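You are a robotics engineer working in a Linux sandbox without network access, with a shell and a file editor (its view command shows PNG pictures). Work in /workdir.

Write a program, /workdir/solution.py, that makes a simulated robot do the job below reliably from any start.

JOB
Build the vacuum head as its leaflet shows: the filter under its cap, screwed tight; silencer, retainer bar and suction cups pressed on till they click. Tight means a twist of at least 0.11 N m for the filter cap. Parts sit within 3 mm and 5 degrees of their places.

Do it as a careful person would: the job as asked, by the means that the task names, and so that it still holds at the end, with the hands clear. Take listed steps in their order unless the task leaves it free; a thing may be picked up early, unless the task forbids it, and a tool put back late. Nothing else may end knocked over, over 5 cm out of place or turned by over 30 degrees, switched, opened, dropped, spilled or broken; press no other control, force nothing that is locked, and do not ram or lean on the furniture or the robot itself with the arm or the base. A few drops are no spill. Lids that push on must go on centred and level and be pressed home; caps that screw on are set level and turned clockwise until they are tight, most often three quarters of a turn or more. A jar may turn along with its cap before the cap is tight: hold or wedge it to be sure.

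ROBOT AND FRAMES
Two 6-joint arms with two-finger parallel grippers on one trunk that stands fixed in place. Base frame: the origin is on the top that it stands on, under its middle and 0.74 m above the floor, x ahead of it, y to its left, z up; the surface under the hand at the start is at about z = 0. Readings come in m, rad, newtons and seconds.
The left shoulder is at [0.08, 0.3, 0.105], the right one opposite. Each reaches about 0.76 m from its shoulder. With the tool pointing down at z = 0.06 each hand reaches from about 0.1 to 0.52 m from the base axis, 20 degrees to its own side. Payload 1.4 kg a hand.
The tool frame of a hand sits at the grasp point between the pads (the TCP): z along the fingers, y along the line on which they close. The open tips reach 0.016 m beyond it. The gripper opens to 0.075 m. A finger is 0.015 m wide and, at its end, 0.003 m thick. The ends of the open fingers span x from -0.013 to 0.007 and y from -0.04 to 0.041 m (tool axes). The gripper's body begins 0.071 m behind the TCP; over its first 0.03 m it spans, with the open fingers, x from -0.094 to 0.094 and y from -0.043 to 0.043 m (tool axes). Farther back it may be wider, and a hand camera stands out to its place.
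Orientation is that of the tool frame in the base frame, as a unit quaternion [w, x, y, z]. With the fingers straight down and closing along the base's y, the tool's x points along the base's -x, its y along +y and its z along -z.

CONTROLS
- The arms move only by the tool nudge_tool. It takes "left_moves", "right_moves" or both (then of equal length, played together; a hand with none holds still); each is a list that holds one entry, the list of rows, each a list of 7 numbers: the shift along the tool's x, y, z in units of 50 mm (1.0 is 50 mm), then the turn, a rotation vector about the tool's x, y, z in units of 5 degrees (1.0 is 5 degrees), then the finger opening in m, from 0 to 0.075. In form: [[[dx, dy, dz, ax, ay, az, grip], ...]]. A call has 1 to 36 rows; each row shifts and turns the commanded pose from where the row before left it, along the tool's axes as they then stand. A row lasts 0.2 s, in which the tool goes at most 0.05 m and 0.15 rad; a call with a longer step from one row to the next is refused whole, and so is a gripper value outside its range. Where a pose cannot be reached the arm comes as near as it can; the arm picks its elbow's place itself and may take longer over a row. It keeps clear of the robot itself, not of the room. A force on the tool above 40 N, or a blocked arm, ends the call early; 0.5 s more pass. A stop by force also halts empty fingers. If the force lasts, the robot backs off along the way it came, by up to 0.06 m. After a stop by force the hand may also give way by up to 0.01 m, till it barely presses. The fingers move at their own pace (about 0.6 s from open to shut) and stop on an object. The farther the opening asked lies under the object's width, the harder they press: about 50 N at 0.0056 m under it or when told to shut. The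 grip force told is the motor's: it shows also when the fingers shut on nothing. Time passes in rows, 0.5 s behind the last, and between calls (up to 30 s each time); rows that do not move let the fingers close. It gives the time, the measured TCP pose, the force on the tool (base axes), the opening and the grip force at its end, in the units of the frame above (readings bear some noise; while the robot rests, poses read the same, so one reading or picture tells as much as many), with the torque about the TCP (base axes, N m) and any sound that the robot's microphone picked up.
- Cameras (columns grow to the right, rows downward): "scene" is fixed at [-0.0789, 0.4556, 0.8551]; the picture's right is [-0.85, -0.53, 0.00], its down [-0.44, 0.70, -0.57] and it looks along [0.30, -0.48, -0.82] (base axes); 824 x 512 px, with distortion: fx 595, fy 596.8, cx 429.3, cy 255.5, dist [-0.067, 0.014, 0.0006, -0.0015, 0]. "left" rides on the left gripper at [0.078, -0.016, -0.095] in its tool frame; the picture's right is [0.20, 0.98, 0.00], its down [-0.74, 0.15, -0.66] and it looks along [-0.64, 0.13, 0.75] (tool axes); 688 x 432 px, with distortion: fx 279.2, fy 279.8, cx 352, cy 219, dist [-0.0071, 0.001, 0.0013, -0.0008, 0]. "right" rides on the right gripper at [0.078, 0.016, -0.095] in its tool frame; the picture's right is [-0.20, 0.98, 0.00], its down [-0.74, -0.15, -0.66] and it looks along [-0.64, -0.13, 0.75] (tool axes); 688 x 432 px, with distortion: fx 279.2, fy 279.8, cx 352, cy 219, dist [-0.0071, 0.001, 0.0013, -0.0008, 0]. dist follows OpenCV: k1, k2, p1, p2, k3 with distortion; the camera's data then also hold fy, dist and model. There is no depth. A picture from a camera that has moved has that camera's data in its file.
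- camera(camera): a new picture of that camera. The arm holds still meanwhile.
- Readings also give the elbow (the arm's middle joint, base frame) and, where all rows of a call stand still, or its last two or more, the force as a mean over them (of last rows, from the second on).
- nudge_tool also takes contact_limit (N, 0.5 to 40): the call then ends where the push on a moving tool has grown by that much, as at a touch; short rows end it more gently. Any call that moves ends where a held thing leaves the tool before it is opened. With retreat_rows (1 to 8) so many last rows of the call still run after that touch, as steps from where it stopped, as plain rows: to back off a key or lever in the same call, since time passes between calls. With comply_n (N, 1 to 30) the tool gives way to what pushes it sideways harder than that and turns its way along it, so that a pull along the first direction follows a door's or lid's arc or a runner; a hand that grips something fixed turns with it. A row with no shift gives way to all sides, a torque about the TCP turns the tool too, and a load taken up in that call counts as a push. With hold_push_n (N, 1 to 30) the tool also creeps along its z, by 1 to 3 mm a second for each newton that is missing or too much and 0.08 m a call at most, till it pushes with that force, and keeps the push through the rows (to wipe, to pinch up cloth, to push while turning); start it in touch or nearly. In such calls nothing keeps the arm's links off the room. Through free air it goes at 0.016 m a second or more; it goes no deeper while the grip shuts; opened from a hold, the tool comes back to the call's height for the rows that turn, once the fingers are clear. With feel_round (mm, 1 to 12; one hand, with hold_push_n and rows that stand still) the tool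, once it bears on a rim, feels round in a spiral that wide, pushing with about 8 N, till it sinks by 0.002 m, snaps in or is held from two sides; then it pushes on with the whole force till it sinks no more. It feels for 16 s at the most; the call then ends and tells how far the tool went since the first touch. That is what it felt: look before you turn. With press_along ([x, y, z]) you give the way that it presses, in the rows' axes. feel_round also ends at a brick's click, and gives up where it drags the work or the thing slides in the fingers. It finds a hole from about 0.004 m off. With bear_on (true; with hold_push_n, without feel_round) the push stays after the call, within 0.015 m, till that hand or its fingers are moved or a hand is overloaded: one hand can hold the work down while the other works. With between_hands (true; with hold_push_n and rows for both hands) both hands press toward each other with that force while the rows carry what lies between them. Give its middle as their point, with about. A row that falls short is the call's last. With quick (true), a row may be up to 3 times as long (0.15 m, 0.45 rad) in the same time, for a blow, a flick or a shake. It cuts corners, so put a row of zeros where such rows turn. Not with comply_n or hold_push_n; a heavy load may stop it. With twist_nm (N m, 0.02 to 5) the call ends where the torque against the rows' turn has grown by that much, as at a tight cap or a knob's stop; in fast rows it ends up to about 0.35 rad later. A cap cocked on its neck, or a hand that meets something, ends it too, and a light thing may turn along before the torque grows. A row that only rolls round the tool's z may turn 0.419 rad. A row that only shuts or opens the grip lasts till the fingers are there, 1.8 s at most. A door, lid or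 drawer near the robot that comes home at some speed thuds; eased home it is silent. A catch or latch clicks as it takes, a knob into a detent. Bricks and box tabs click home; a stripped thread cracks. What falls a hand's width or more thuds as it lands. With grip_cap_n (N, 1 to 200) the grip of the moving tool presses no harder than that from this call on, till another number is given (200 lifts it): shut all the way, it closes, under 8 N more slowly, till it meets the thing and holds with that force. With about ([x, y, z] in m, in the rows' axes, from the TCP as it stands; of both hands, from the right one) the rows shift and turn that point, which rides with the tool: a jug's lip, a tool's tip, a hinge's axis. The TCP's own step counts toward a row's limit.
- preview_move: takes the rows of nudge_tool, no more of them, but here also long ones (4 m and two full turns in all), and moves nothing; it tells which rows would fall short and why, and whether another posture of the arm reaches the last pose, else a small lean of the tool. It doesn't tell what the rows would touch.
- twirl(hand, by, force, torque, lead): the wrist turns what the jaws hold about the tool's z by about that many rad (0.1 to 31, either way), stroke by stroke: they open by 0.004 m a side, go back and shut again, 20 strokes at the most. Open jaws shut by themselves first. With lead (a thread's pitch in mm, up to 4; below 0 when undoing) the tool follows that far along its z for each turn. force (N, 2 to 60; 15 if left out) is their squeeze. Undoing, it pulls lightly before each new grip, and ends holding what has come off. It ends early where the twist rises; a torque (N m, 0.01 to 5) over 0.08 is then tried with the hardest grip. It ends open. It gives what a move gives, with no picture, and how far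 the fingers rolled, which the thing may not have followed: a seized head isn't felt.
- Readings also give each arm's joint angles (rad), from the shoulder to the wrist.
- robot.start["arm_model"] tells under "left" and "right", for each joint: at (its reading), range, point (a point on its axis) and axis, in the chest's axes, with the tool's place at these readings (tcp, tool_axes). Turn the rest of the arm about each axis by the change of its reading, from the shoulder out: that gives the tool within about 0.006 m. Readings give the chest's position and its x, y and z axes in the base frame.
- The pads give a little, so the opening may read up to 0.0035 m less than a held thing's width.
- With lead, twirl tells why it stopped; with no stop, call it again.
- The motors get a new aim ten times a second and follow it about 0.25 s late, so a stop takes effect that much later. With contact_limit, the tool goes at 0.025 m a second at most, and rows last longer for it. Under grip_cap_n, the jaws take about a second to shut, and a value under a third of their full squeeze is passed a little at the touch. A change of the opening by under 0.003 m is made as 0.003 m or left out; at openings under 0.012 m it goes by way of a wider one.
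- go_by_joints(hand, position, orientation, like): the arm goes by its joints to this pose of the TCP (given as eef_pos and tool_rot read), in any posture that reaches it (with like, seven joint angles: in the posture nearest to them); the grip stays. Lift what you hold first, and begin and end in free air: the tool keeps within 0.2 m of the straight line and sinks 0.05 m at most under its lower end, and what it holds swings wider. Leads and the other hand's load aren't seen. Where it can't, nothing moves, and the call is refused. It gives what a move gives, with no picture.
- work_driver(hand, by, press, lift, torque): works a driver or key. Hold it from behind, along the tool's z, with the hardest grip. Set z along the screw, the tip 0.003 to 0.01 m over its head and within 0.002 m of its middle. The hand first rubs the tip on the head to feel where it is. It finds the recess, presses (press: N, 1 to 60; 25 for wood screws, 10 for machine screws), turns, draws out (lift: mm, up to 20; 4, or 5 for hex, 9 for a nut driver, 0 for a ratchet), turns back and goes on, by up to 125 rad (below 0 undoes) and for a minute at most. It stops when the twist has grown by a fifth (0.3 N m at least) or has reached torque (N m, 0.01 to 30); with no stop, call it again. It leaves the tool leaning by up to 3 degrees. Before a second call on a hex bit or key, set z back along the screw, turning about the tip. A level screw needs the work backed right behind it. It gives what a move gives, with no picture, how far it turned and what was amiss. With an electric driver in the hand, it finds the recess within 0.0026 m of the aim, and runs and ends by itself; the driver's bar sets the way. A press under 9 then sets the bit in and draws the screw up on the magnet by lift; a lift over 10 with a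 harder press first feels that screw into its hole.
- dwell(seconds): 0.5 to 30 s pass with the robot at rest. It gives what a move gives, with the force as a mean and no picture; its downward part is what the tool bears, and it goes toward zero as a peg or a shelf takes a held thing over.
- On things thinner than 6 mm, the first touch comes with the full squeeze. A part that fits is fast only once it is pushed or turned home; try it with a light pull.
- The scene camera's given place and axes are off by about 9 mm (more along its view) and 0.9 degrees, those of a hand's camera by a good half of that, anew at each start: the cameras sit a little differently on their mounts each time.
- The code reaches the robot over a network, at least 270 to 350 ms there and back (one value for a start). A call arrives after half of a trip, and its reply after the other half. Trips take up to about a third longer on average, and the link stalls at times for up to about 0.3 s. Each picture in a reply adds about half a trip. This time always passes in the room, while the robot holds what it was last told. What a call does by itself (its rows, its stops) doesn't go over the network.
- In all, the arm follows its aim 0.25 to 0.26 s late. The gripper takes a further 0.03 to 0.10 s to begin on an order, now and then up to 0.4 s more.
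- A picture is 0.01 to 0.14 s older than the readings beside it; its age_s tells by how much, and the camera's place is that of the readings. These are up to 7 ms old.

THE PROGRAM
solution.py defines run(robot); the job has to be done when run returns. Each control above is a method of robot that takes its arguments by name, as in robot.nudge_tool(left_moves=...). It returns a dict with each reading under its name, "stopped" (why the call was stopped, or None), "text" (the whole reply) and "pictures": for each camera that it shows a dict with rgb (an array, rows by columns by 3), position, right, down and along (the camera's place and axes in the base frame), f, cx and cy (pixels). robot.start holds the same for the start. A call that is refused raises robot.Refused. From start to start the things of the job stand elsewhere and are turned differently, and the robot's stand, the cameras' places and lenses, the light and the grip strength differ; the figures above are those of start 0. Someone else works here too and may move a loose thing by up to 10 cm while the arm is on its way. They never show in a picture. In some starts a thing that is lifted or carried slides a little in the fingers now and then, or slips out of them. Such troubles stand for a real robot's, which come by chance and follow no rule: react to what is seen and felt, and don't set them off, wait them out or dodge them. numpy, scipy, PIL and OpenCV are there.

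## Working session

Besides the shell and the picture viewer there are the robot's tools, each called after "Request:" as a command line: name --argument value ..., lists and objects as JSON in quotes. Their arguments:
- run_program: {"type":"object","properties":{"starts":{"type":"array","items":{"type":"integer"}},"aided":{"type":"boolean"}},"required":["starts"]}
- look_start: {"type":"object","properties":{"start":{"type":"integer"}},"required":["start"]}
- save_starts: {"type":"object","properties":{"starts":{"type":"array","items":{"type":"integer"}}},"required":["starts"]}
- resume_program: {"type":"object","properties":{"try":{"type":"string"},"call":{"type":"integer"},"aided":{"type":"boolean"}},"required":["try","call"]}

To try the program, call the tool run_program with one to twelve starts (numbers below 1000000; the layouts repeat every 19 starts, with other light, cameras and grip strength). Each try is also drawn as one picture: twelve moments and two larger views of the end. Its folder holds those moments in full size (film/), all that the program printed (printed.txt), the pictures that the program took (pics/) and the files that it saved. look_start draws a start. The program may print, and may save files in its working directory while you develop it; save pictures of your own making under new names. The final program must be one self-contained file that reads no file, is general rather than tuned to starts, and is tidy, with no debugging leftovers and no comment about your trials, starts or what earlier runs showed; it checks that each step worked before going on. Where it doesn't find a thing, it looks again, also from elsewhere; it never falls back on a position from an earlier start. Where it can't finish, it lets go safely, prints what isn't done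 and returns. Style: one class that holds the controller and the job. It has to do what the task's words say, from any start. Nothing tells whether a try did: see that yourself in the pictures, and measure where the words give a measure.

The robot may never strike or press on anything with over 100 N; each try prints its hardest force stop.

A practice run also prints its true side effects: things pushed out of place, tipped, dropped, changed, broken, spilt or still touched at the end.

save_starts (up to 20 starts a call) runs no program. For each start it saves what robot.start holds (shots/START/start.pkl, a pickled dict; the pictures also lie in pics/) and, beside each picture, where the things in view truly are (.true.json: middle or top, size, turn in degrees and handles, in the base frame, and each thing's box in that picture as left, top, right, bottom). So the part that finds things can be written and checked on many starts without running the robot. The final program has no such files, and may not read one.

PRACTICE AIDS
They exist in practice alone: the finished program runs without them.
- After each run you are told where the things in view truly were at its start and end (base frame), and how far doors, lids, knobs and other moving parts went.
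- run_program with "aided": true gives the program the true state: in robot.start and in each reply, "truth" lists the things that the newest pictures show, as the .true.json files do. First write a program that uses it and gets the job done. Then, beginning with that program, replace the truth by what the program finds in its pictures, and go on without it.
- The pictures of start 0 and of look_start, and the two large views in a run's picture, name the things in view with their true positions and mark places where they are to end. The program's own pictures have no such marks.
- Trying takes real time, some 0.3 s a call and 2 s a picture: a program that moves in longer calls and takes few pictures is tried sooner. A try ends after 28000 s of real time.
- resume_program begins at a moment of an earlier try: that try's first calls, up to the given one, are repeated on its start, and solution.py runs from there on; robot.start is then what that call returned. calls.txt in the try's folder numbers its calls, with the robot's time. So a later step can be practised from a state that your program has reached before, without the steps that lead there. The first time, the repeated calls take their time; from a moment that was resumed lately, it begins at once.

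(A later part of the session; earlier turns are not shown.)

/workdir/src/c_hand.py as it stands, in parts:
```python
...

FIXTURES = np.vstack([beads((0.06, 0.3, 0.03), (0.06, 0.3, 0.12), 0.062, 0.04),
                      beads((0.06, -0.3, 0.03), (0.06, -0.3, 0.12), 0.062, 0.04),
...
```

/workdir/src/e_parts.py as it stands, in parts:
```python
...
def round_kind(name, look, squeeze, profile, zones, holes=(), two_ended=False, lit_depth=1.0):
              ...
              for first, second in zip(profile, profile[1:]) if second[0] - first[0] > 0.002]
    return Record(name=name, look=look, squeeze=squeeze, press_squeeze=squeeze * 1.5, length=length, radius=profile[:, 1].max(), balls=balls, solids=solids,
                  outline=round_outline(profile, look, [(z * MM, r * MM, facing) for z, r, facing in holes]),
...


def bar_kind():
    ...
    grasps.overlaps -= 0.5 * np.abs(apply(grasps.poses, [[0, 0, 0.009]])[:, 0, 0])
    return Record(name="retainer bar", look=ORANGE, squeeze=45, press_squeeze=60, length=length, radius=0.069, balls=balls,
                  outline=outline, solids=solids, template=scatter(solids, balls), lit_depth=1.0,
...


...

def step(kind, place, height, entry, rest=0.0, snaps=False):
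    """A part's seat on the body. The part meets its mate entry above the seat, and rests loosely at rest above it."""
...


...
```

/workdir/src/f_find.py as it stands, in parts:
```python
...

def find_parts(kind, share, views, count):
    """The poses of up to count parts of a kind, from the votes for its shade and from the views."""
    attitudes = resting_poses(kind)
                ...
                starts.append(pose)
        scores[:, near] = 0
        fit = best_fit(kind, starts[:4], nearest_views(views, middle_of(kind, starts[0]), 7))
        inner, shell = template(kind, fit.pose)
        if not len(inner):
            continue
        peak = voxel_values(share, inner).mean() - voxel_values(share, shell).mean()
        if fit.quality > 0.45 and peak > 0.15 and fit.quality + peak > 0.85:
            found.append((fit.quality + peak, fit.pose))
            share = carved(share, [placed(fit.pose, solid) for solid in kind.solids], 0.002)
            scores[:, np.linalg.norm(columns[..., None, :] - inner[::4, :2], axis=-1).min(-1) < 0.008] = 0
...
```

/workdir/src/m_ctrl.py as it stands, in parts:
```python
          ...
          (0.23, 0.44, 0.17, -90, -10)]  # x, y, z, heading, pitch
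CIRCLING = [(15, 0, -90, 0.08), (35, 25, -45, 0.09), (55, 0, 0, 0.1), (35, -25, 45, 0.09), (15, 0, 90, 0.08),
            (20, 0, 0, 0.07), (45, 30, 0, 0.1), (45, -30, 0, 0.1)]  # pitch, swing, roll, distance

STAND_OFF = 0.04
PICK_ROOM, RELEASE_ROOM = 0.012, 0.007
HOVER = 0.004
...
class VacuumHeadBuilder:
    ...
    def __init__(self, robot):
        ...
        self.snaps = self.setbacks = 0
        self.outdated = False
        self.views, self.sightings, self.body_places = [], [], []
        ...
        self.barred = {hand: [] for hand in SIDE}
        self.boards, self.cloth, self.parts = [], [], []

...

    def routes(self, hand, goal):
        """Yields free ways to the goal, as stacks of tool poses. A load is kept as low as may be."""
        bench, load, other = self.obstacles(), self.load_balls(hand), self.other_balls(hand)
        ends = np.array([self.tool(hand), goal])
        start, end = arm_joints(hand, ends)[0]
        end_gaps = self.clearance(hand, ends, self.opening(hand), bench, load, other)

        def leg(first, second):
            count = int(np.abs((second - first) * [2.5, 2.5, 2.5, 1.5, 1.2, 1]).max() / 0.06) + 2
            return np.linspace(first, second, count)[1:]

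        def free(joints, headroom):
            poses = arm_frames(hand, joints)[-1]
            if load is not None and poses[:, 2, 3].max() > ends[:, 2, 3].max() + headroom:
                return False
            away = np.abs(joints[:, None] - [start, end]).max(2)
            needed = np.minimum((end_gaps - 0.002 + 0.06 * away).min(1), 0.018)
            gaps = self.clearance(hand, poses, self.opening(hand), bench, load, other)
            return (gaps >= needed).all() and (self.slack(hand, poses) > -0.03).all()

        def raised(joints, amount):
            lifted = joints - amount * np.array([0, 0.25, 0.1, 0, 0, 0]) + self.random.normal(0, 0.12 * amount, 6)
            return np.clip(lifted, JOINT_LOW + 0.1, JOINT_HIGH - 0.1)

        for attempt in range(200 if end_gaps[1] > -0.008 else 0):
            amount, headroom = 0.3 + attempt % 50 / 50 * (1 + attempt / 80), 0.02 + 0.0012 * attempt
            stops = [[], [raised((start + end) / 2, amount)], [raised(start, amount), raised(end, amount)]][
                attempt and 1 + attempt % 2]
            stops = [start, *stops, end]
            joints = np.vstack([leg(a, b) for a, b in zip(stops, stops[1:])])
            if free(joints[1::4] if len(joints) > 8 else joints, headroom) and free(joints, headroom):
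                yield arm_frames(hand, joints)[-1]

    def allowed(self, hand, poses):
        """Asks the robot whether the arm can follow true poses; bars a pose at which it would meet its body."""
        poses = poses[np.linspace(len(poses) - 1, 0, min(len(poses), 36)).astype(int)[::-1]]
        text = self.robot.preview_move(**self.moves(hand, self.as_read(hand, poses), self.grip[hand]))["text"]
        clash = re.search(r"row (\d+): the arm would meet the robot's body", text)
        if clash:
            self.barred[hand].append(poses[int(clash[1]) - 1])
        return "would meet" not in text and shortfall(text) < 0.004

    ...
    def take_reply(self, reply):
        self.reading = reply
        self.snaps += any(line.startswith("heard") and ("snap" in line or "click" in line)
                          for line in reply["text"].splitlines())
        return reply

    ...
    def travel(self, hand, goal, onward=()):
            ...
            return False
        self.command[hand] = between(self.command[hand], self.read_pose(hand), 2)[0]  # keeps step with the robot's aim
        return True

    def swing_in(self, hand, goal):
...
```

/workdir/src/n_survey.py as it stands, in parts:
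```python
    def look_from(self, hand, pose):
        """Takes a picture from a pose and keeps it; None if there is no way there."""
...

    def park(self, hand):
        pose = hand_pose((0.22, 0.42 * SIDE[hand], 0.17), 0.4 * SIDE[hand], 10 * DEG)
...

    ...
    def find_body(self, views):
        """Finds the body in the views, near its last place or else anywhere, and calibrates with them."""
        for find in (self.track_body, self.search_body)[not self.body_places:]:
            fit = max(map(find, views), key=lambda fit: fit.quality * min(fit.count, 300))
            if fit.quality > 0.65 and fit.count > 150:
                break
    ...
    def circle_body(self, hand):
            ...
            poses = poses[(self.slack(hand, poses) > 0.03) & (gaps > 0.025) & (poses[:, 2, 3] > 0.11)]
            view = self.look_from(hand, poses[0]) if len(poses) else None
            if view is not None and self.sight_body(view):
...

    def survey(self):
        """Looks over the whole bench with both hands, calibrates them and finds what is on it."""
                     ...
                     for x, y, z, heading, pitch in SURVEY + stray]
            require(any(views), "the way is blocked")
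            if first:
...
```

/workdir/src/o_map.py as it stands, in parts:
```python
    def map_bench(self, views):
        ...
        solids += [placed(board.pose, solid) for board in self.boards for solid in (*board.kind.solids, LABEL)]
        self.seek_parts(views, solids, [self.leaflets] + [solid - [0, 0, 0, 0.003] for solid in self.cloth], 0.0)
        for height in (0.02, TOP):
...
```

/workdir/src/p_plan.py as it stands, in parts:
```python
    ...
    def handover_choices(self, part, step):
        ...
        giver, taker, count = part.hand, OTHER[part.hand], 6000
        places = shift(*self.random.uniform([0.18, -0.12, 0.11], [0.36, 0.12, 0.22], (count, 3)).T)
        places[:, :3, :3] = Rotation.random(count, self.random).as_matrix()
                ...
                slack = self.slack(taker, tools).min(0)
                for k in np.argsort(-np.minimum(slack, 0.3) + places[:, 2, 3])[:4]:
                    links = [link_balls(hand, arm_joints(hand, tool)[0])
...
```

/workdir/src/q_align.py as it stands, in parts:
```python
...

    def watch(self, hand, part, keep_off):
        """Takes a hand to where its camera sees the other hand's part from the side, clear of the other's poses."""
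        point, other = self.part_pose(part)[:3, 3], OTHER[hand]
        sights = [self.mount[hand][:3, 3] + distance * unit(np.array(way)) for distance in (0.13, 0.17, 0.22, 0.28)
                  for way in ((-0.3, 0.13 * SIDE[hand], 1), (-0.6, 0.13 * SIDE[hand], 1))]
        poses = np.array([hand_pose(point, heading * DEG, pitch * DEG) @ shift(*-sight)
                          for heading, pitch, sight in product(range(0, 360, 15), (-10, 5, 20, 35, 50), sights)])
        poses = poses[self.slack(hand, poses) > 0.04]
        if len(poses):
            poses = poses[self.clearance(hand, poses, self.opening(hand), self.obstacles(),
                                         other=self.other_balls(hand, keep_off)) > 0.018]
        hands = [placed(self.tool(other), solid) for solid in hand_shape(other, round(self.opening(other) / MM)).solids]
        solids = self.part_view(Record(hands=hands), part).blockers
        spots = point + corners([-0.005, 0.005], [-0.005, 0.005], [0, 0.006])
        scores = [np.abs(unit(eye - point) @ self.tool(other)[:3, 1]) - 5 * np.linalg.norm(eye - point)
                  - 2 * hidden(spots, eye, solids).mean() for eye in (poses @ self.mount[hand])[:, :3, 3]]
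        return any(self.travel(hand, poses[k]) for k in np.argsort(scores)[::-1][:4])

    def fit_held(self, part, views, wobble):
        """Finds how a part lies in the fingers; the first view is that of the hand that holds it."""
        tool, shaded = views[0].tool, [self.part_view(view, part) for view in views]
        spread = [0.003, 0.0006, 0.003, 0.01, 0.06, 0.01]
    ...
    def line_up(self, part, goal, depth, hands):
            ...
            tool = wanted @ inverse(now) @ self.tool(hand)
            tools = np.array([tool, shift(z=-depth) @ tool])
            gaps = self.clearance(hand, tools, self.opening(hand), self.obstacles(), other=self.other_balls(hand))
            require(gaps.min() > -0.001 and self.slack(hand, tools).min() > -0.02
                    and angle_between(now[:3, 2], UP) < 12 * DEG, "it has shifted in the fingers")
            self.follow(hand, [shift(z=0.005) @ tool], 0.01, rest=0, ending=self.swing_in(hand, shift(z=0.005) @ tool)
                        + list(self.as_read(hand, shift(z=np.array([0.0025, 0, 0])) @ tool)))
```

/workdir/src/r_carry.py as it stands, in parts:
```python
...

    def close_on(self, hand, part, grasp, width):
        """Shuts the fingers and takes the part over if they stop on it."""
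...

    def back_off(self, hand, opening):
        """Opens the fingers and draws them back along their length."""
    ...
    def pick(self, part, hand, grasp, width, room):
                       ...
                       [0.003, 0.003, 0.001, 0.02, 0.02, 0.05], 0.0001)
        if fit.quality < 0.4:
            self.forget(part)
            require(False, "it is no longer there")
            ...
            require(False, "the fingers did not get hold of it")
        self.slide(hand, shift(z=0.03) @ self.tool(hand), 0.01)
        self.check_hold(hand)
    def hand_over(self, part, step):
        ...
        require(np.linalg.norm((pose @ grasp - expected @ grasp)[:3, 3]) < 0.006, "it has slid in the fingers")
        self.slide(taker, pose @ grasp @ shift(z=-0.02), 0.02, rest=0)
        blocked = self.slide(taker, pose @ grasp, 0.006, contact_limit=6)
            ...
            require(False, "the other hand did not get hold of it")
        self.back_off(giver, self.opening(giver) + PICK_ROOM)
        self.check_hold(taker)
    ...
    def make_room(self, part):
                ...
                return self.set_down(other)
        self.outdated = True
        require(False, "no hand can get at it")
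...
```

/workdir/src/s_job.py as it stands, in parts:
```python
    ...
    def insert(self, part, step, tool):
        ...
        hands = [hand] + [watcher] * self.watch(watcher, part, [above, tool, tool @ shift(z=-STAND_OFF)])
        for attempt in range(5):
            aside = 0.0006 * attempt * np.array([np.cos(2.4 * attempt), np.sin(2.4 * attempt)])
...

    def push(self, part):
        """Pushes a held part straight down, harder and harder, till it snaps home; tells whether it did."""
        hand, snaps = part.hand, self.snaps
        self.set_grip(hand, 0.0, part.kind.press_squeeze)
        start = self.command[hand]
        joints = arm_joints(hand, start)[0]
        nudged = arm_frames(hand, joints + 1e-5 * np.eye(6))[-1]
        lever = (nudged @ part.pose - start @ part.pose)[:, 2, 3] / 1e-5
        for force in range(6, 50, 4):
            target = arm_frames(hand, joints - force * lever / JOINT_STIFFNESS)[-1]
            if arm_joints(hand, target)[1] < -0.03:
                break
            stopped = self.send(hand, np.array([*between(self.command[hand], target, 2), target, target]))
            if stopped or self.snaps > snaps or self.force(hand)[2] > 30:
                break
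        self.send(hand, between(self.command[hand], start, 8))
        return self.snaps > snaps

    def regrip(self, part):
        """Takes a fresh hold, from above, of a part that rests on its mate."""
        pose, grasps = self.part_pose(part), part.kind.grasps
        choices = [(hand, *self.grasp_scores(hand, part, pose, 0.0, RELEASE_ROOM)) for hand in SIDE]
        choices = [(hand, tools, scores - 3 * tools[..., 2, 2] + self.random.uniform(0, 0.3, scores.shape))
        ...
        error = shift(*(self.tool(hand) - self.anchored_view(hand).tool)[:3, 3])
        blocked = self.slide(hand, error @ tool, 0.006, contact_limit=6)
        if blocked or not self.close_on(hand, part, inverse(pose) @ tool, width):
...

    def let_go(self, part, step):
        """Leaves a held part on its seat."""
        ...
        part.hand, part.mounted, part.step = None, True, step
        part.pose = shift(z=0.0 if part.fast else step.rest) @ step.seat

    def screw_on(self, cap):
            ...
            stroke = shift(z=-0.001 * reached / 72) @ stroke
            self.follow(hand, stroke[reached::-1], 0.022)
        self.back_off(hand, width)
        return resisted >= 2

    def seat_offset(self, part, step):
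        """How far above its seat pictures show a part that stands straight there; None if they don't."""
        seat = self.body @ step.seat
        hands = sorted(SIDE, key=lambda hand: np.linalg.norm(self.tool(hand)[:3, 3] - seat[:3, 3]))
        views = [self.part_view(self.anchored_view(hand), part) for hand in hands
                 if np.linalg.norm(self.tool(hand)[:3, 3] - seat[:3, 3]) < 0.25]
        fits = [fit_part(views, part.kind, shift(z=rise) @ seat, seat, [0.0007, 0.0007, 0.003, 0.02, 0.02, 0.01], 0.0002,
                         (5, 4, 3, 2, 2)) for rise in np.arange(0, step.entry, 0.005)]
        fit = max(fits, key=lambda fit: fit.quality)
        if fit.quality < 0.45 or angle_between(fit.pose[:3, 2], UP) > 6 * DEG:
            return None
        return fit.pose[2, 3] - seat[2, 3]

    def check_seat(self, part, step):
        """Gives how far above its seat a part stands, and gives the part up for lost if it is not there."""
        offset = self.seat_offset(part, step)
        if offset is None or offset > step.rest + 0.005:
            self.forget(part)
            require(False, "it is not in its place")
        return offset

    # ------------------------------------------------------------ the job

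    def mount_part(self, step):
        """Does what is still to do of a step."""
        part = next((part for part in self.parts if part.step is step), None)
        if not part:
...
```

View /workdir/tmp/m.png

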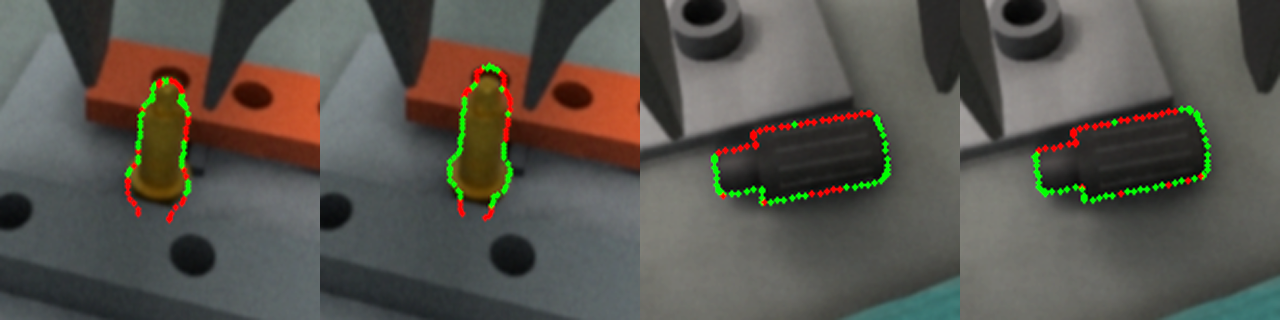

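```bash
cd /workdir && export OMP_NUM_THREADS=1 OPENBLAS_NUM_THREADS=1
python3 - <<'EOF'
import pickle
L=pickle.load(open('runs/029_start8/log.pkl','rb'))
for c in list(range(1031,1038))+list(range(327,331)):
    n,k,r=L[c]
    if 'right_eef_pos' in r: print(c,n,r['right_eef_pos'],r['right_ft_force'],r.get('right_mean force'),r['right_ft_torque'],r['right_gripper_width'])
EOF
sed -n 1,16p src/a_geom.py; grep -n 'def ' src/a_geom.py src/b_vision.py src/c_hand.py src/d_body.py | cut -d: -f3 | tr '\n' ' '; grep -A4 'def hand_pose\|def solid_gap\|def ball_gap\|def between\|def row_size' src/a_geom.py src/c_hand.py | cut -d- -f2- | cut -c1-150
```

```text
1031 nudge_tool [0.3207, -0.269, 0.0479] [0.1, 0.2, 0.3] None [0.0, 0.03, 0.01] 0.033
1032 nudge_tool [0.3196, -0.2735, 0.0292] [0.2, 0.5, -0.3] None [0.01, 0.0, -0.04] 0.033
1033 nudge_tool [0.3212, -0.2737, 0.0289] [0.0, -0.7, 0.3] [0.39, 0.38, 0.83] [0.02, -0.03, -0.04] 0.0211
1034 nudge_tool [0.3246, -0.2729, 0.057] [0.9, 0.7, -2.6] None [-0.01, -0.21, -0.02] 0.0209
1036 nudge_tool [0.4153, -0.0149, 0.1303] [1.1, -2.6, -0.7] None [-0.04, 0.12, 0.18] 0.0204
1037 nudge_tool [0.4153, -0.0149, 0.1303] [1.3, -2.4, -1.3] [1.99, -1.81, -0.69] [0.01, 0.14, 0.2] 0.0204
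327 nudge_tool [0.3926, -0.1941, 0.0388] [1.1, 0.8, 0.4] None [0.0, -0.01, -0.03] 0.031
328 nudge_tool [0.3872, -0.1964, 0.0192] [-1.4, -0.2, -0.4] None [-0.01, -0.03, 0.01] 0.031
329 nudge_tool [0.3872, -0.1961, 0.0193] [0.3, 0.8, -0.9] [-0.24, -0.28, 0.16] [0.0, -0.04, 0.04] 0.0186
330 nudge_tool [0.3879, -0.1963, 0.0484] [-1.2, 0.0, -1.2] None [0.02, -0.01, 0.04] 0.0186
"""Builds the vacuum head: filter, cap, silencer, four stems, retainer bar, four suction cups.

Poses are 4x4 matrices. The world is the base frame with the table top at z = 0. The arms' readings are
calibrated against pictures of the body, and parts are located by fitting their outlines to the pictures.
"""
import re
from contextlib import suppress
from functools import lru_cache
from itertools import chain, dropwhile, islice, product
from types import SimpleNamespace as Record

import cv2
import numpy as np
from scipy.spatial import ConvexHull
from scipy.spatial.transform import Rotation

def require(condition, setback) def changed(record, **changes) def unit(vector) def shift(x=0.0, y=0.0, z=0.0) def turn(axis, angle) def to_pose(step) def to_step(pose) def inverse(pose) def apply(pose, points) def axis_pose(point, axis) def level(pose, height) def righted(pose, axis) def between(start, end, count) def angle_between(a, b) def hull(points) def corners(xs, ys, zs) def prism(radius, low, high, x=0.0, y=0.0) def placed(pose, solid) def distance_to(solid, points) def hidden(points, eye, solids) def arm_frames(hand, joints) def arm_joints(hand, tool) def true_tool(hand, joints, errors) def make_view(picture) def project(view, points) def inside(view, pixels, border=3) def sample(image, pixels, how=cv2.INTER_LINEAR) def circle_edge(x, y, z, radius, count) def box_edge(xs, ys, z, spacing) def upright_edges(xs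, ys, zs) def edge_model(edges, solids=())     def outline(eye) def meets_profile(profile, points, eye) def round_outline(profile, look, holes=())     def outline(eye) def moved_outline(outline, pose)     def moved(eye) def visible_outline(view, outline, pose) def contrast(inner, outer, looks) def find_edges(view, pixels, across, looks, reach) def fit_outline(views, outline, guess, spread, reaches, start=None, wobble=1e-5) def slide_onto_edges(view, outline, pose, reach) def finger_outline(opening) def beads(start, end, radius, spacing) def hand_shape(hand, opening_mm) def move_balls(pose, balls) def link_balls(hand, joints) def ball_gap(first, second) def solid_gap(balls, solids) def hand_gaps(first, second, poses) def hand_pose(point, heading, pitch) def row_size(start, end, stride) def body_outline(eye) def level_picture(view, height) def best_placements(score_at, angles, count) def gathered(image, spots, angle) def body_guesses(view) src/a_geom.py:def between(start, end, count):
    """So many evenly spaced poses on the straight way from start to end, the end among them."""
    shares = np.arange(1, count + 1)[:, None] / count
    return start @ to_pose(shares * to_step(inverse(start) @ end))

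-
src/c_hand.py:def ball_gap(first, second):
    """The least gap between each of a stack of ball sets and one other set."""
    squares = ((first[..., :3] ** 2).sum(-1)[..., None] + (second[:, :3] ** 2).sum(-1)
               - 2 * first[..., :3] @ second[:, :3].T)
    return (np.sqrt(np.maximum(squares, 0)) - first[..., 3:] - second[:, 3]).min((-1, -2))
-
src/c_hand.py:def solid_gap(balls, solids):
    """The least gap between each of a stack of ball sets and the solids."""
    return np.min([(distance_to(solid, balls[..., :3]) - balls[..., 3]).min(-1) for solid in solids], 0)


-
src/c_hand.py:def hand_pose(point, heading, pitch):
    """The tool at a point, its fingers leaning by pitch from straight down toward the compass heading."""
    return shift(*point) @ turn("z", heading) @ turn("y", np.pi - pitch)


src/c_hand.py:def row_size(start, end, stride):
    """The step between two poses, as a share of what one row may cover."""
    step = to_step(inverse(start) @ end)
    return max(np.linalg.norm(step[:3]) / stride, np.linalg.norm(step[3:]) / min(0.135, 6 * stride))
```

```bash
cd /workdir && export OMP_NUM_THREADS=1 OPENBLAS_NUM_THREADS=1; cp -r src tmp/src_029; cat > tmp/e1.py <<'EOF'
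import sys; sys.path.insert(0,'/workdir')
from ed import *
# routes
span('src/m_ctrl.py','    def routes(self, hand, goal):','    def allowed(','''    def routes(self, hand, goal):
        """Yields free ways to the goal by up to two stops, as stacks of tool poses, the short and low ones first."""
        bench, load, other = self.obstacles(), self.load_balls(hand), self.other_balls(hand)
        ends = np.array([self.tool(hand), goal])
        stops, end_slack = arm_joints(hand, ends)[0], self.slack(hand, ends)
        end_gaps = self.clearance(hand, ends, self.opening(hand), bench, load, other)

        def free(joints):
            poses = arm_frames(hand, joints)[-1]
            away = np.abs(joints[:, None] - stops[:2]).max(2)
            needed = np.minimum((end_gaps - 0.002 + 0.06 * away).min(1), 0.018)
            return ((self.clearance(hand, poses, self.opening(hand), bench, load, other) >= needed)
                    & (self.slack(hand, poses) > np.minimum(end_slack[0] + away[:, 0], 0) - 0.015))

        @lru_cache(None)
        def leg(first, second):
            count = int(np.abs((stops[second] - stops[first]) * JOINT_SWEEP).max() / 0.06) + 2
            joints = np.linspace(stops[first], stops[second], count)[1:]
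            return joints if free(joints[::-4]).all() and free(joints).all() else None

        if end_gaps[1] < -0.008 or end_slack[1] < -0.015:
            return
        if leg(0, 1) is not None:
            yield arm_frames(hand, leg(0, 1))[-1]
        detours = self.detours(hand, *stops)
        stops = np.vstack([stops, detours[free(detours)]])
        heights = arm_frames(hand, stops)[-1][2:, 2, 3] * (4 if load is None else 25)
        lengths = np.linalg.norm((stops[:, None] - stops) * JOINT_SWEEP, axis=2)
        costs = lengths[0, 2:, None] + lengths[2:, 2:] + lengths[2:, 1] + np.maximum(heights[:, None], heights)
        pairs = (pair for pair in (np.c_[np.unravel_index(costs.argsort(None), costs.shape)] + 2).tolist()
                 if leg(0, pair[0]) is not None and leg(pair[1], 1) is not None)
        for rank, (first, second) in enumerate(pairs):
            if np.sqrt(rank).is_integer() and leg(first, second) is not None:
                yield arm_frames(hand, np.vstack([leg(0, first), leg(first, second), leg(second, 1)]))[-1]

    def detours(self, hand, start, end, count=300):
        """Random postures above and round the straight way between two postures, most of them near its ends."""
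        share, size = self.random.uniform([-0.7, 0.1], [1.7, 1], (count, 2)).T
        east, north, up, back = size * self.random.uniform([-0.08, -0.08, 0, 0], [0.08, 0.08, 0.16, 0.06], (count, 4)).T
        poses = arm_frames(hand, start + np.outer(np.clip(share, 0, 1), end - start))[-1]
        joints = arm_joints(hand, shift(east, north, up) @ poses @ shift(z=-back))[0]
        return np.clip(joints + self.random.normal(0, 0.2 * size, (6, count)).T, JOINT_LOW + 0.08, JOINT_HIGH - 0.08)

''')
sub('src/m_ctrl.py','STAND_OFF = 0.04\n','JOINT_SWEEP = np.array([2.5, 2.5, 2.5, 1.5, 1.2, 1])  # how much each joint moves the hand about\nSTAND_OFF = 0.04\n')
sub('src/m_ctrl.py','''        self.command[hand] = between(self.command[hand], self.read_pose(hand), 2)[0]  # keeps step with the robot's aim
        return True
''','''        self.keep_step(hand)
        return True

    def keep_step(self, hand):
        """Draws the record of the command toward the reading of a free hand, as the robot's aim drifts under load."""
        self.command[hand] = between(self.command[hand], self.read_pose(hand), 2)[0]
''')
sub('src/m_ctrl.py','''        self.snaps += any(line.startswith("heard") and ("snap" in line or "click" in line)
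                          for line in reply["text"].splitlines())
''','''        sounds = " ".join(re.findall(r"^heard.*", reply["text"], re.MULTILINE))
        self.snaps += ("snap" in sounds or "click" in sounds) - ("pop" in sounds)
''')
sub('src/m_ctrl.py','self.boards, self.cloth, self.parts = [], [], []','self.boards, self.cloth, self.parts, self.blanks = [], [], [], []')
# survey
sub('src/m_ctrl.py','''CIRCLING = [''','''SURVEY_BEHIND = [(0.2, 0.52, 0.15, 165, -10), (0.14, 0.54, 0.17, -170, -5), (0.09, 0.56, 0.15, 170, -10),
                 (0.3, 0.54, 0.15, 70, 0), (0.24, 0.13, 0.15, -160, -10), (0.22, 0.04, 0.17, 180, 0)]
SEARCH_SHIFTS = [(0, 0, 0), (0, 0, 0.02), (0, 0, TOP), (-0.14, 0.12, 0), (-0.14, -0.12, 0)]  # table, shirts, body, edges
CIRCLING = [''')
span('src/n_survey.py','    def look_from(','    def park(','''    def look_from(self, hand, poses):
        """Takes a picture from the first of the poses to which there is a way, and keeps it; None if there is none."""
        if not any(self.travel(hand, pose) for pose in poses):
            return None
        self.views.append(self.photograph(hand))
        return self.views[-1]

''')
sub('src/n_survey.py','view = self.look_from(hand, poses[0]) if len(poses) else None','view = self.look_from(hand, poses[:1])')
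sub('src/n_survey.py','''        for find in (self.track_body, self.search_body)[not self.body_places:]:
            fit = max(map(find, views), key=lambda fit: fit.quality * min(fit.count, 300))
            if fit.quality > 0.65 and fit.count > 150:''','''        for find, enough in ((self.track_body, 70), (self.search_body, 150))[not self.body_places:]:
            fit = max(map(find, views), key=lambda fit: (fit.quality > 0.65) * fit.quality * min(fit.count, 300))
            if fit.quality > 0.65 and fit.count > enough:''')
span('src/n_survey.py','    def survey(self):','            require(any(views)','''    def survey(self, wide=False):
        """Looks over the bench with both hands, calibrates them and finds what is on it."""
        first, spots = not self.body_places, np.array(SURVEY + SURVEY_BEHIND * wide)
        spots += [0.015, 0.015, 0.005, 12, 4] * self.random.uniform(-1, 1, spots.shape) * bool(self.views)
        self.views = []
        for hand, side in SIDE.items():
            if self.views or not first:
                self.park(OTHER[hand])
            if not self.held[hand]:
                self.set_grip(hand, FULL_OPENING)
            views = [self.look_from(hand, hand_pose((x, y * side, z), heading * side * DEG, (pitch + PITCH_UP) * DEG)
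                                    if False else [hand_pose((x, y * side, z - sink), heading * side * DEG, pitch * DEG)
                                                   for sink in (0, 0.015, 0.03)])
                     for x, y, z, heading, pitch in spots]
''')
sub('src/n_survey.py','''            views = [self.look_from(hand, hand_pose((x, y * side, z), heading * side * DEG, (pitch + PITCH_UP) * DEG)
                                    if False else [hand_pose((x, y * side, z - sink), heading * side * DEG, pitch * DEG)
                                                   for sink in (0, 0.015, 0.03)])
                     for x, y, z, heading, pitch in spots]
''','''            views = [self.look_from(hand, [hand_pose((x, y * side, z - sink), heading * side * DEG, pitch * DEG)
                                           for sink in (0, 0.015, 0.03)]) for x, y, z, heading, pitch in spots]
''')
span('src/o_map.py','        self.seek_parts(views, solids, [self.leaflets] + [solid',None,'''        for offset in SEARCH_SHIFTS:
            shirts = [] if offset[2] else [solid - [0, 0, 0, 0.003] for solid in self.cloth]
            if len(self.parts) < len(STEPS):
                self.seek_parts(views, solids + BASES, [self.leaflets, *shirts], shift(*offset))

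    def seek_parts(self, views, solids, masks, frame):
        """Adds the missing parts that rest on a frame's floor outside the solids and show beside the masks."""
        back = inverse(frame)

        def in_frame(screens):
            return [changed(view, pose=back @ view.pose,
                            blockers=[placed(back, solid) for solid in self.part_view(view).blockers + screens])
                    for view in views]

        votes = vote(in_frame(masks))
        for kind in (BAR, CAP, CUP, STEM, SILENCER, FILTER):
            missing = sum(step.kind is kind for step in STEPS) - sum(part.kind is kind for part in self.parts)
            if missing:
                known = [placed(self.part_pose(part), solid) for part in self.parts for solid in part.kind.solids]
                share = carved(votes[kind.name], [placed(back, solid) for solid in solids + known], 0.001)
                poses = find_parts(kind, share, in_frame([]), missing, lambda pose: self.doubt(kind, frame @ pose))
                self.parts += [Record(kind=kind, pose=frame @ pose, hand=None, mounted=False, step=None)
                               for pose in poses]

    def doubt(self, kind, pose):
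        """What speaks against a part lying so: that it would sink in or float, or that it was sought there in vain."""
        balls, bench = move_balls(pose, kind.balls), self.obstacles()
        floors = [bench.solids[0], *[placed(board.pose, SLAB) for board in self.boards]]
        support = min(solid_gap(balls, bench.solids), ball_gap(balls, bench.balls))
        return (float(solid_gap(balls, floors) < -0.006 or support > 0.01)
                + 0.2 * sum(np.linalg.norm(middle_of(kind, pose) - blank) < 0.015 for blank in self.blanks))

    def loose_parts(self, kind):
        """The parts of a kind that lie about; looks over the bench anew, and then farther afield, if need be."""
        def known():
            return [part for part in self.parts if part.kind is kind and not part.mounted and not part.hand]

        if self.outdated:
            self.survey()
        if not known():
            self.survey(wide=True)
        require(known(), "it is nowhere to be seen")
        return known()

    def forget(self, part):
        self.parts = [other for other in self.parts if other is not part]
        self.outdated = True

''')
sub('src/m_ctrl.py','self.outdated = False','self.outdated = True')
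sub('src/f_find.py','''def find_parts(kind, share, views, count):
    """The poses of up to count parts of a kind, from the votes for its shade and from the views."""''','''def find_parts(kind, share, views, count, doubt):
    """The poses of up to count parts of a kind, from the votes for its shade, the views and the doubt of a pose."""''')
sub('src/f_find.py','''        if fit.quality > 0.45 and peak > 0.15 and fit.quality + peak > 0.85:
            found.append((fit.quality + peak, fit.pose))
''','''        merit = fit.quality + peak - doubt(fit.pose)
        if fit.quality > 0.45 and peak > 0.15 and merit > 0.85:
            found.append((merit, fit.pose))
''')
sub('src/f_find.py','''        scores[:, near] = 0
        fit = best_fit(kind, starts[:4], nearest_views(views, middle_of(kind, starts[0]), 7))
''','''        scores[:, near] = 0
        seen = nearest_views(views, middle_of(kind, starts[0]), 7)
        fit = best_fit(kind, starts[:4], seen)
''')
sub('src/f_find.py','        if not len(inner):\n','        if not len(inner) or len(seen) < 2:\n')
sub('src/c_hand.py','FIXTURES = np.vstack(','''BASES = [hull(np.vstack(points) + [0.06, 0.3 * side, 0]) for side in (1, -1)
         for points in (corners([-0.042, 0.042], [-0.105, 0.105], [-0.01, 0.022]), prism(0.055, 0, 0.15))]
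BASES.append(hull(prism(0.06, -0.01, 0.3)))
FIXTURES = np.vstack(''')
# watch
span('src/q_align.py','    def watch(','    def fit_held(','''    def watch(self, hand, part, keep_off):
        """Takes a hand to where its camera sees a part from beside the other hand, clear of the other's poses."""
        point, other = self.part_pose(part)[:3, 3], OTHER[hand]
        heading, pitch, roll, distance, down, side = self.random.uniform(
            [0, -0.3, -2, 0.11, -0.65, -0.4], [2 * np.pi, 1.2, 2, 0.3, -0.25, 0.4], (5000, 6)).T
        ways = unit(np.c_[down, side + 0.13 * SIDE[hand], np.ones(len(side))])
        poses = (hand_pose(point, heading, pitch) @ turn("z", roll)
                 @ shift(*-(self.mount[hand][:3, 3] + distance[:, None] * ways).T))
        poses = poses[self.slack(hand, poses) > 0.04]
        if len(poses):
            poses = poses[self.clearance(hand, poses, self.opening(hand), self.obstacles(),
                                         other=self.other_balls(hand, keep_off)) > 0.016]
        hands = [placed(self.tool(other), solid) for solid in hand_shape(other, round(self.opening(other) / MM)).solids]
        solids = self.part_view(Record(hands=hands), part).blockers
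        spots = point + corners([-0.005, 0.005], [-0.005, 0.005], [0, 0.006])
        scores = [(0.1 + abs(unit(eye - point) @ self.tool(other)[:3, 1])) / np.linalg.norm(eye - point)
                  * (1 - hidden(spots, eye, solids).mean()) for eye in (poses @ self.mount[hand])[:, :3, 3]]
        order = np.argsort(scores)[::-1]
        return any(self.travel(hand, poses[order[rank]]) for rank in (0, 1, 3, 7, 15, 31) if rank < len(order))

''')
sub('src/q_align.py','''            tools = np.array([tool, shift(z=-depth) @ tool])
            gaps = self.clearance(hand, tools, self.opening(hand), self.obstacles(), other=self.other_balls(hand))
            require(gaps.min() > -0.001 and self.slack(hand, tools).min() > -0.02
                    and angle_between(now[:3, 2], UP) < 12 * DEG, "it has shifted in the fingers")
''','''            lowering = shift(z=np.array([0, -depth]))
            gaps = self.clearance(hand, lowering @ wanted @ inverse(part.pose), self.opening(hand), self.obstacles(),
                                  other=self.other_balls(hand))
            require(gaps.min() > -0.003 and self.slack(hand, lowering @ tool).min() > -0.02
                    and angle_between(now[:3, 2], UP) < 12 * DEG, "it has shifted in the fingers")
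''')
# carrying
span('src/r_carry.py','    def close_on(','    def back_off(','''    def take(self, hand, part, tool, grasp, width):
        """Feels its way to a pose and takes over a part that it has in that grasp there; else backs off."""
        opening = self.grip[hand]
        self.slide(hand, tool @ shift(z=-0.02), 0.02, rest=0)
        stopped = self.slide(hand, tool, 0.006, contact_limit=7)
        if not stopped or np.linalg.norm((self.felt_tool(hand) - tool)[:3, 3]) < 0.003:
            self.set_grip(hand, 0.0, part.kind.squeeze)
            if 0.45 * width < self.opening(hand) < width + 0.006:
                part.hand, part.pose, part.width = hand, inverse(grasp), width
                self.held[hand] = part
                return True
        self.back_off(hand, opening)
        return False

''')
span('src/r_carry.py','        if fit.quality < 0.4:\n            self.forget(part)','        self.slide(hand, shift(z=0.03)','''        if fit.quality > 0.6:
            part.pose = fit.pose
        if fit.quality < 0.4 or not self.take(hand, part, part.pose @ grasp, grasp, width):
            self.blanks.append(middle_of(part.kind, part.pose))
            self.forget(part)
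            require(False, "it is no longer there" if fit.quality < 0.4 else "the fingers did not get hold of it")
''')
span('src/r_carry.py','        self.slide(taker, pose @ grasp @ shift(z=-0.02)','        self.back_off(giver,','''        require(self.take(taker, part, pose @ grasp, grasp, width), "the other hand did not get hold of it")
''')
sub('src/p_plan.py','[0.18, -0.12, 0.11], [0.36, 0.12, 0.22]','[0.18, -0.12, 0.08], [0.36, 0.12, 0.22]')
sub('src/p_plan.py','np.argsort(-np.minimum(slack, 0.3) + places[:, 2, 3])[:4]','np.argsort(2 * places[:, 2, 3] - np.minimum(slack, 0.25) + (slack < 0.1))[:8]')
# seating
span('src/s_job.py','        for attempt in range(5):','    def push(','''        for attempt in range(12):
            aside = step.play * np.sqrt(attempt) * np.array([np.cos(2.4 * attempt), np.sin(2.4 * attempt)])
            pose = self.line_up(part, shift(*aside, depth) @ self.body @ step.seat, depth, hands)
            start = self.tool(hand)
            if self.lower(hand, pose[2, 3] - step.seat[2, 3] - step.rest) < step.caught:
                return
            self.slide(hand, start, 0.005)
            self.keep_step(hand)
        require(False, "it does not go into its place")

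    def lower(self, hand, depth):
        """Lowers the hand in short stages till its load bears on something; gives what is left of the depth."""
        start, felt, unloaded = self.tool(hand), self.felt_tool(hand)[2, 3], self.force(hand)[2]
        for stage in np.arange(0.003, depth + 0.006, 0.003):
            self.slide(hand, shift(z=-stage) @ start, 0.002, rest=2)
            sunk = felt - self.felt_tool(hand)[2, 3]
            if stage - sunk > 0.003 or self.force(hand)[2] > unloaded + (5 if depth - sunk > 0.003 else 2.5):
                return depth - sunk
        return 0.0

''')
span('src/s_job.py','    def push(','    def regrip(','''    def push(self, part):
        """Pushes a held part straight down, harder and harder, till it snaps home; then eases off where it is."""
        hand = part.hand
        self.set_grip(hand, 0.0, 1.5 * part.kind.squeeze)
        start, felt = self.command[hand], self.felt_tool(hand)[2, 3]
        joints = arm_joints(hand, start)[0]
        nudged = arm_frames(hand, joints + 1e-5 * np.eye(6))[-1]
        lever = (nudged @ part.pose - start @ part.pose)[:, 2, 3] / 1e-5
        for force in range(6, 50, 4):
            target = arm_frames(hand, joints - force * lever / JOINT_STIFFNESS)[-1]
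            if self.is_fast(part) or self.force(hand)[2] > 30 or arm_joints(hand, target)[1] < -0.03:
                break
            if self.send(hand, np.array([*between(self.command[hand], target, 2), target, target])):
                break
        sunk = np.clip(felt - self.felt_tool(hand)[2, 3] - 0.0015, 0, 0.008)
        self.send(hand, between(self.command[hand], shift(z=-sunk) @ start, 8))

    def is_fast(self, part):
        """Whether a part has been heard to snap home, and not to pop off again."""
        return self.snaps > part.earlier_snaps

''')
span('src/s_job.py','        blocked = self.slide(hand, error @ tool','    def let_go(','''        require(self.take(hand, part, error @ tool, inverse(pose) @ tool, width), "the fingers did not get hold of it")

''')
sub('src/s_job.py','shift(z=0.0 if part.fast else step.rest)','shift(z=0.0 if self.is_fast(part) else step.rest)')
sub('src/s_job.py','''            self.follow(hand, stroke[reached::-1], 0.022)
''','''            self.follow(hand, stroke[reached::-1], 0.022)
            self.keep_step(hand)
            self.slide(hand, stroke[0])
''')
span('src/s_job.py','    def seat_offset(','    # ------------------------------------------------------------ the job','''    def seat_offset(self, part, step):
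        """How far above its seat pictures show a part that stands straight there; None if they don't."""
        seat = self.body @ step.seat
        hands = [hand for hand in SIDE if np.linalg.norm(self.tool(hand)[:3, 3] - seat[:3, 3]) < 0.25
                 or self.watch(hand, part, [self.tool(OTHER[hand])])]
        require(hands, "no hand can look at it")
        views = [self.part_view(self.anchored_view(hand), part) for hand in hands]
        spread = [0.0007, 0.0007, 0.003, 0.02, 0.02, 0.01]
        fit = max((fit_part(views, part.kind, shift(z=rise) @ seat, seat, spread, 0.0002, (5, 4, 3, 2, 2))
                   for rise in np.arange(0, step.entry, 0.005)), key=lambda fit: fit.quality)
        if fit.quality < 0.45 or angle_between(fit.pose[:3, 2], UP) > 6 * DEG:
            return None
        return fit.pose[2, 3] - seat[2, 3]

    def check_seat(self, part, step):
        """Gives how far above its seat a part stands; gives it up for lost if two looks don't show it there."""
        for look in range(2):
            offset = self.seat_offset(part, step)
            if offset is not None and offset < step.rest + 0.005:
                return offset
            for hand in SIDE if look == 0 else ():
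                self.watch(hand, part, [self.tool(OTHER[hand])])
        self.snaps = part.earlier_snaps
        self.forget(part)
        require(False, "it is not in its place")

''')
span('src/s_job.py','            snaps = self.snaps\n            self.insert','        if step.kind is CAP:','''            part.earlier_snaps = self.snaps
            self.insert(part, step, tool)
            if step.snaps:
                self.push(part)
            self.let_go(part, step)
        offset = self.check_seat(part, step)
        if step.snaps and (offset > 0.003 or not self.is_fast(part)):
            self.regrip(part)
            part.earlier_snaps += self.is_fast(part)
            self.push(part)
            self.let_go(part, step)
            self.check_seat(part, step)
            require(self.is_fast(part), "it has not clicked home")
''')
sub('src/e_parts.py',' press_squeeze=squeeze * 1.5,','')
sub('src/e_parts.py',' press_squeeze=60,','')
span('src/e_parts.py','def step(kind','SLAB = ','''def step(kind, place, height, entry, rest=0.0, caught=0.006, play=0.0007, snaps=False):
    """A part's seat on the body.

    The part meets its mate entry above the seat and rests loosely at rest above the seat. It has been caught by
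    its mate when it is within caught of that, which it is if it comes down within about play of its axis.
    """
    return Record(kind=kind, seat=shift(*place, height), entry=entry, rest=rest, caught=caught, play=play, snaps=snaps)


STEPS = [step(FILTER, COLLAR, TOP, 0.012), step(CAP, COLLAR, TOP, 0.034, 0.005, 0.0035, 0.0004),
         step(SILENCER, SILENCER_HOLE, 0.054, 0.011, 0.0015, 0.005, snaps=True),
         *[step(STEM, hole, 0.05, 0.015) for hole in STEM_HOLES],
         step(BAR, (0, STEM_HOLES[0][1]), PAD_TOP, 0.0335, 0.0015, snaps=True),
         *[step(CUP, hole, 0.0954, 0.0076, 0.0045, snaps=True) for hole in STEM_HOLES]]

''')
EOF
python3 tmp/e1.py && python3 build.py && sed -n '/def mount_part/,/def carry_out/p' src/s_job.py
```

```text
    def mount_part(self, step):
        """Does what is still to do of a step."""
        part = next((part for part in self.parts if part.step is step), None)
        if not part:
            part, tool = self.fetch(step)
            part.earlier_snaps = self.snaps
            self.insert(part, step, tool)
            if step.snaps:
                self.push(part)
            self.let_go(part, step)
        offset = self.check_seat(part, step)
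        if step.snaps and (offset > 0.003 or not self.is_fast(part)):
            self.regrip(part)
            part.earlier_snaps += self.is_fast(part)
            self.push(part)
            self.let_go(part, step)
            self.check_seat(part, step)
            require(self.is_fast(part), "it has not clicked home")
        if step.kind is CAP:
            require(self.screw_on(part), "it is not tight")
            require(self.check_seat(part, step) < 0.003, "it has not screwed down")
        part.pose = step.seat

    def carry_out(self, step):
```

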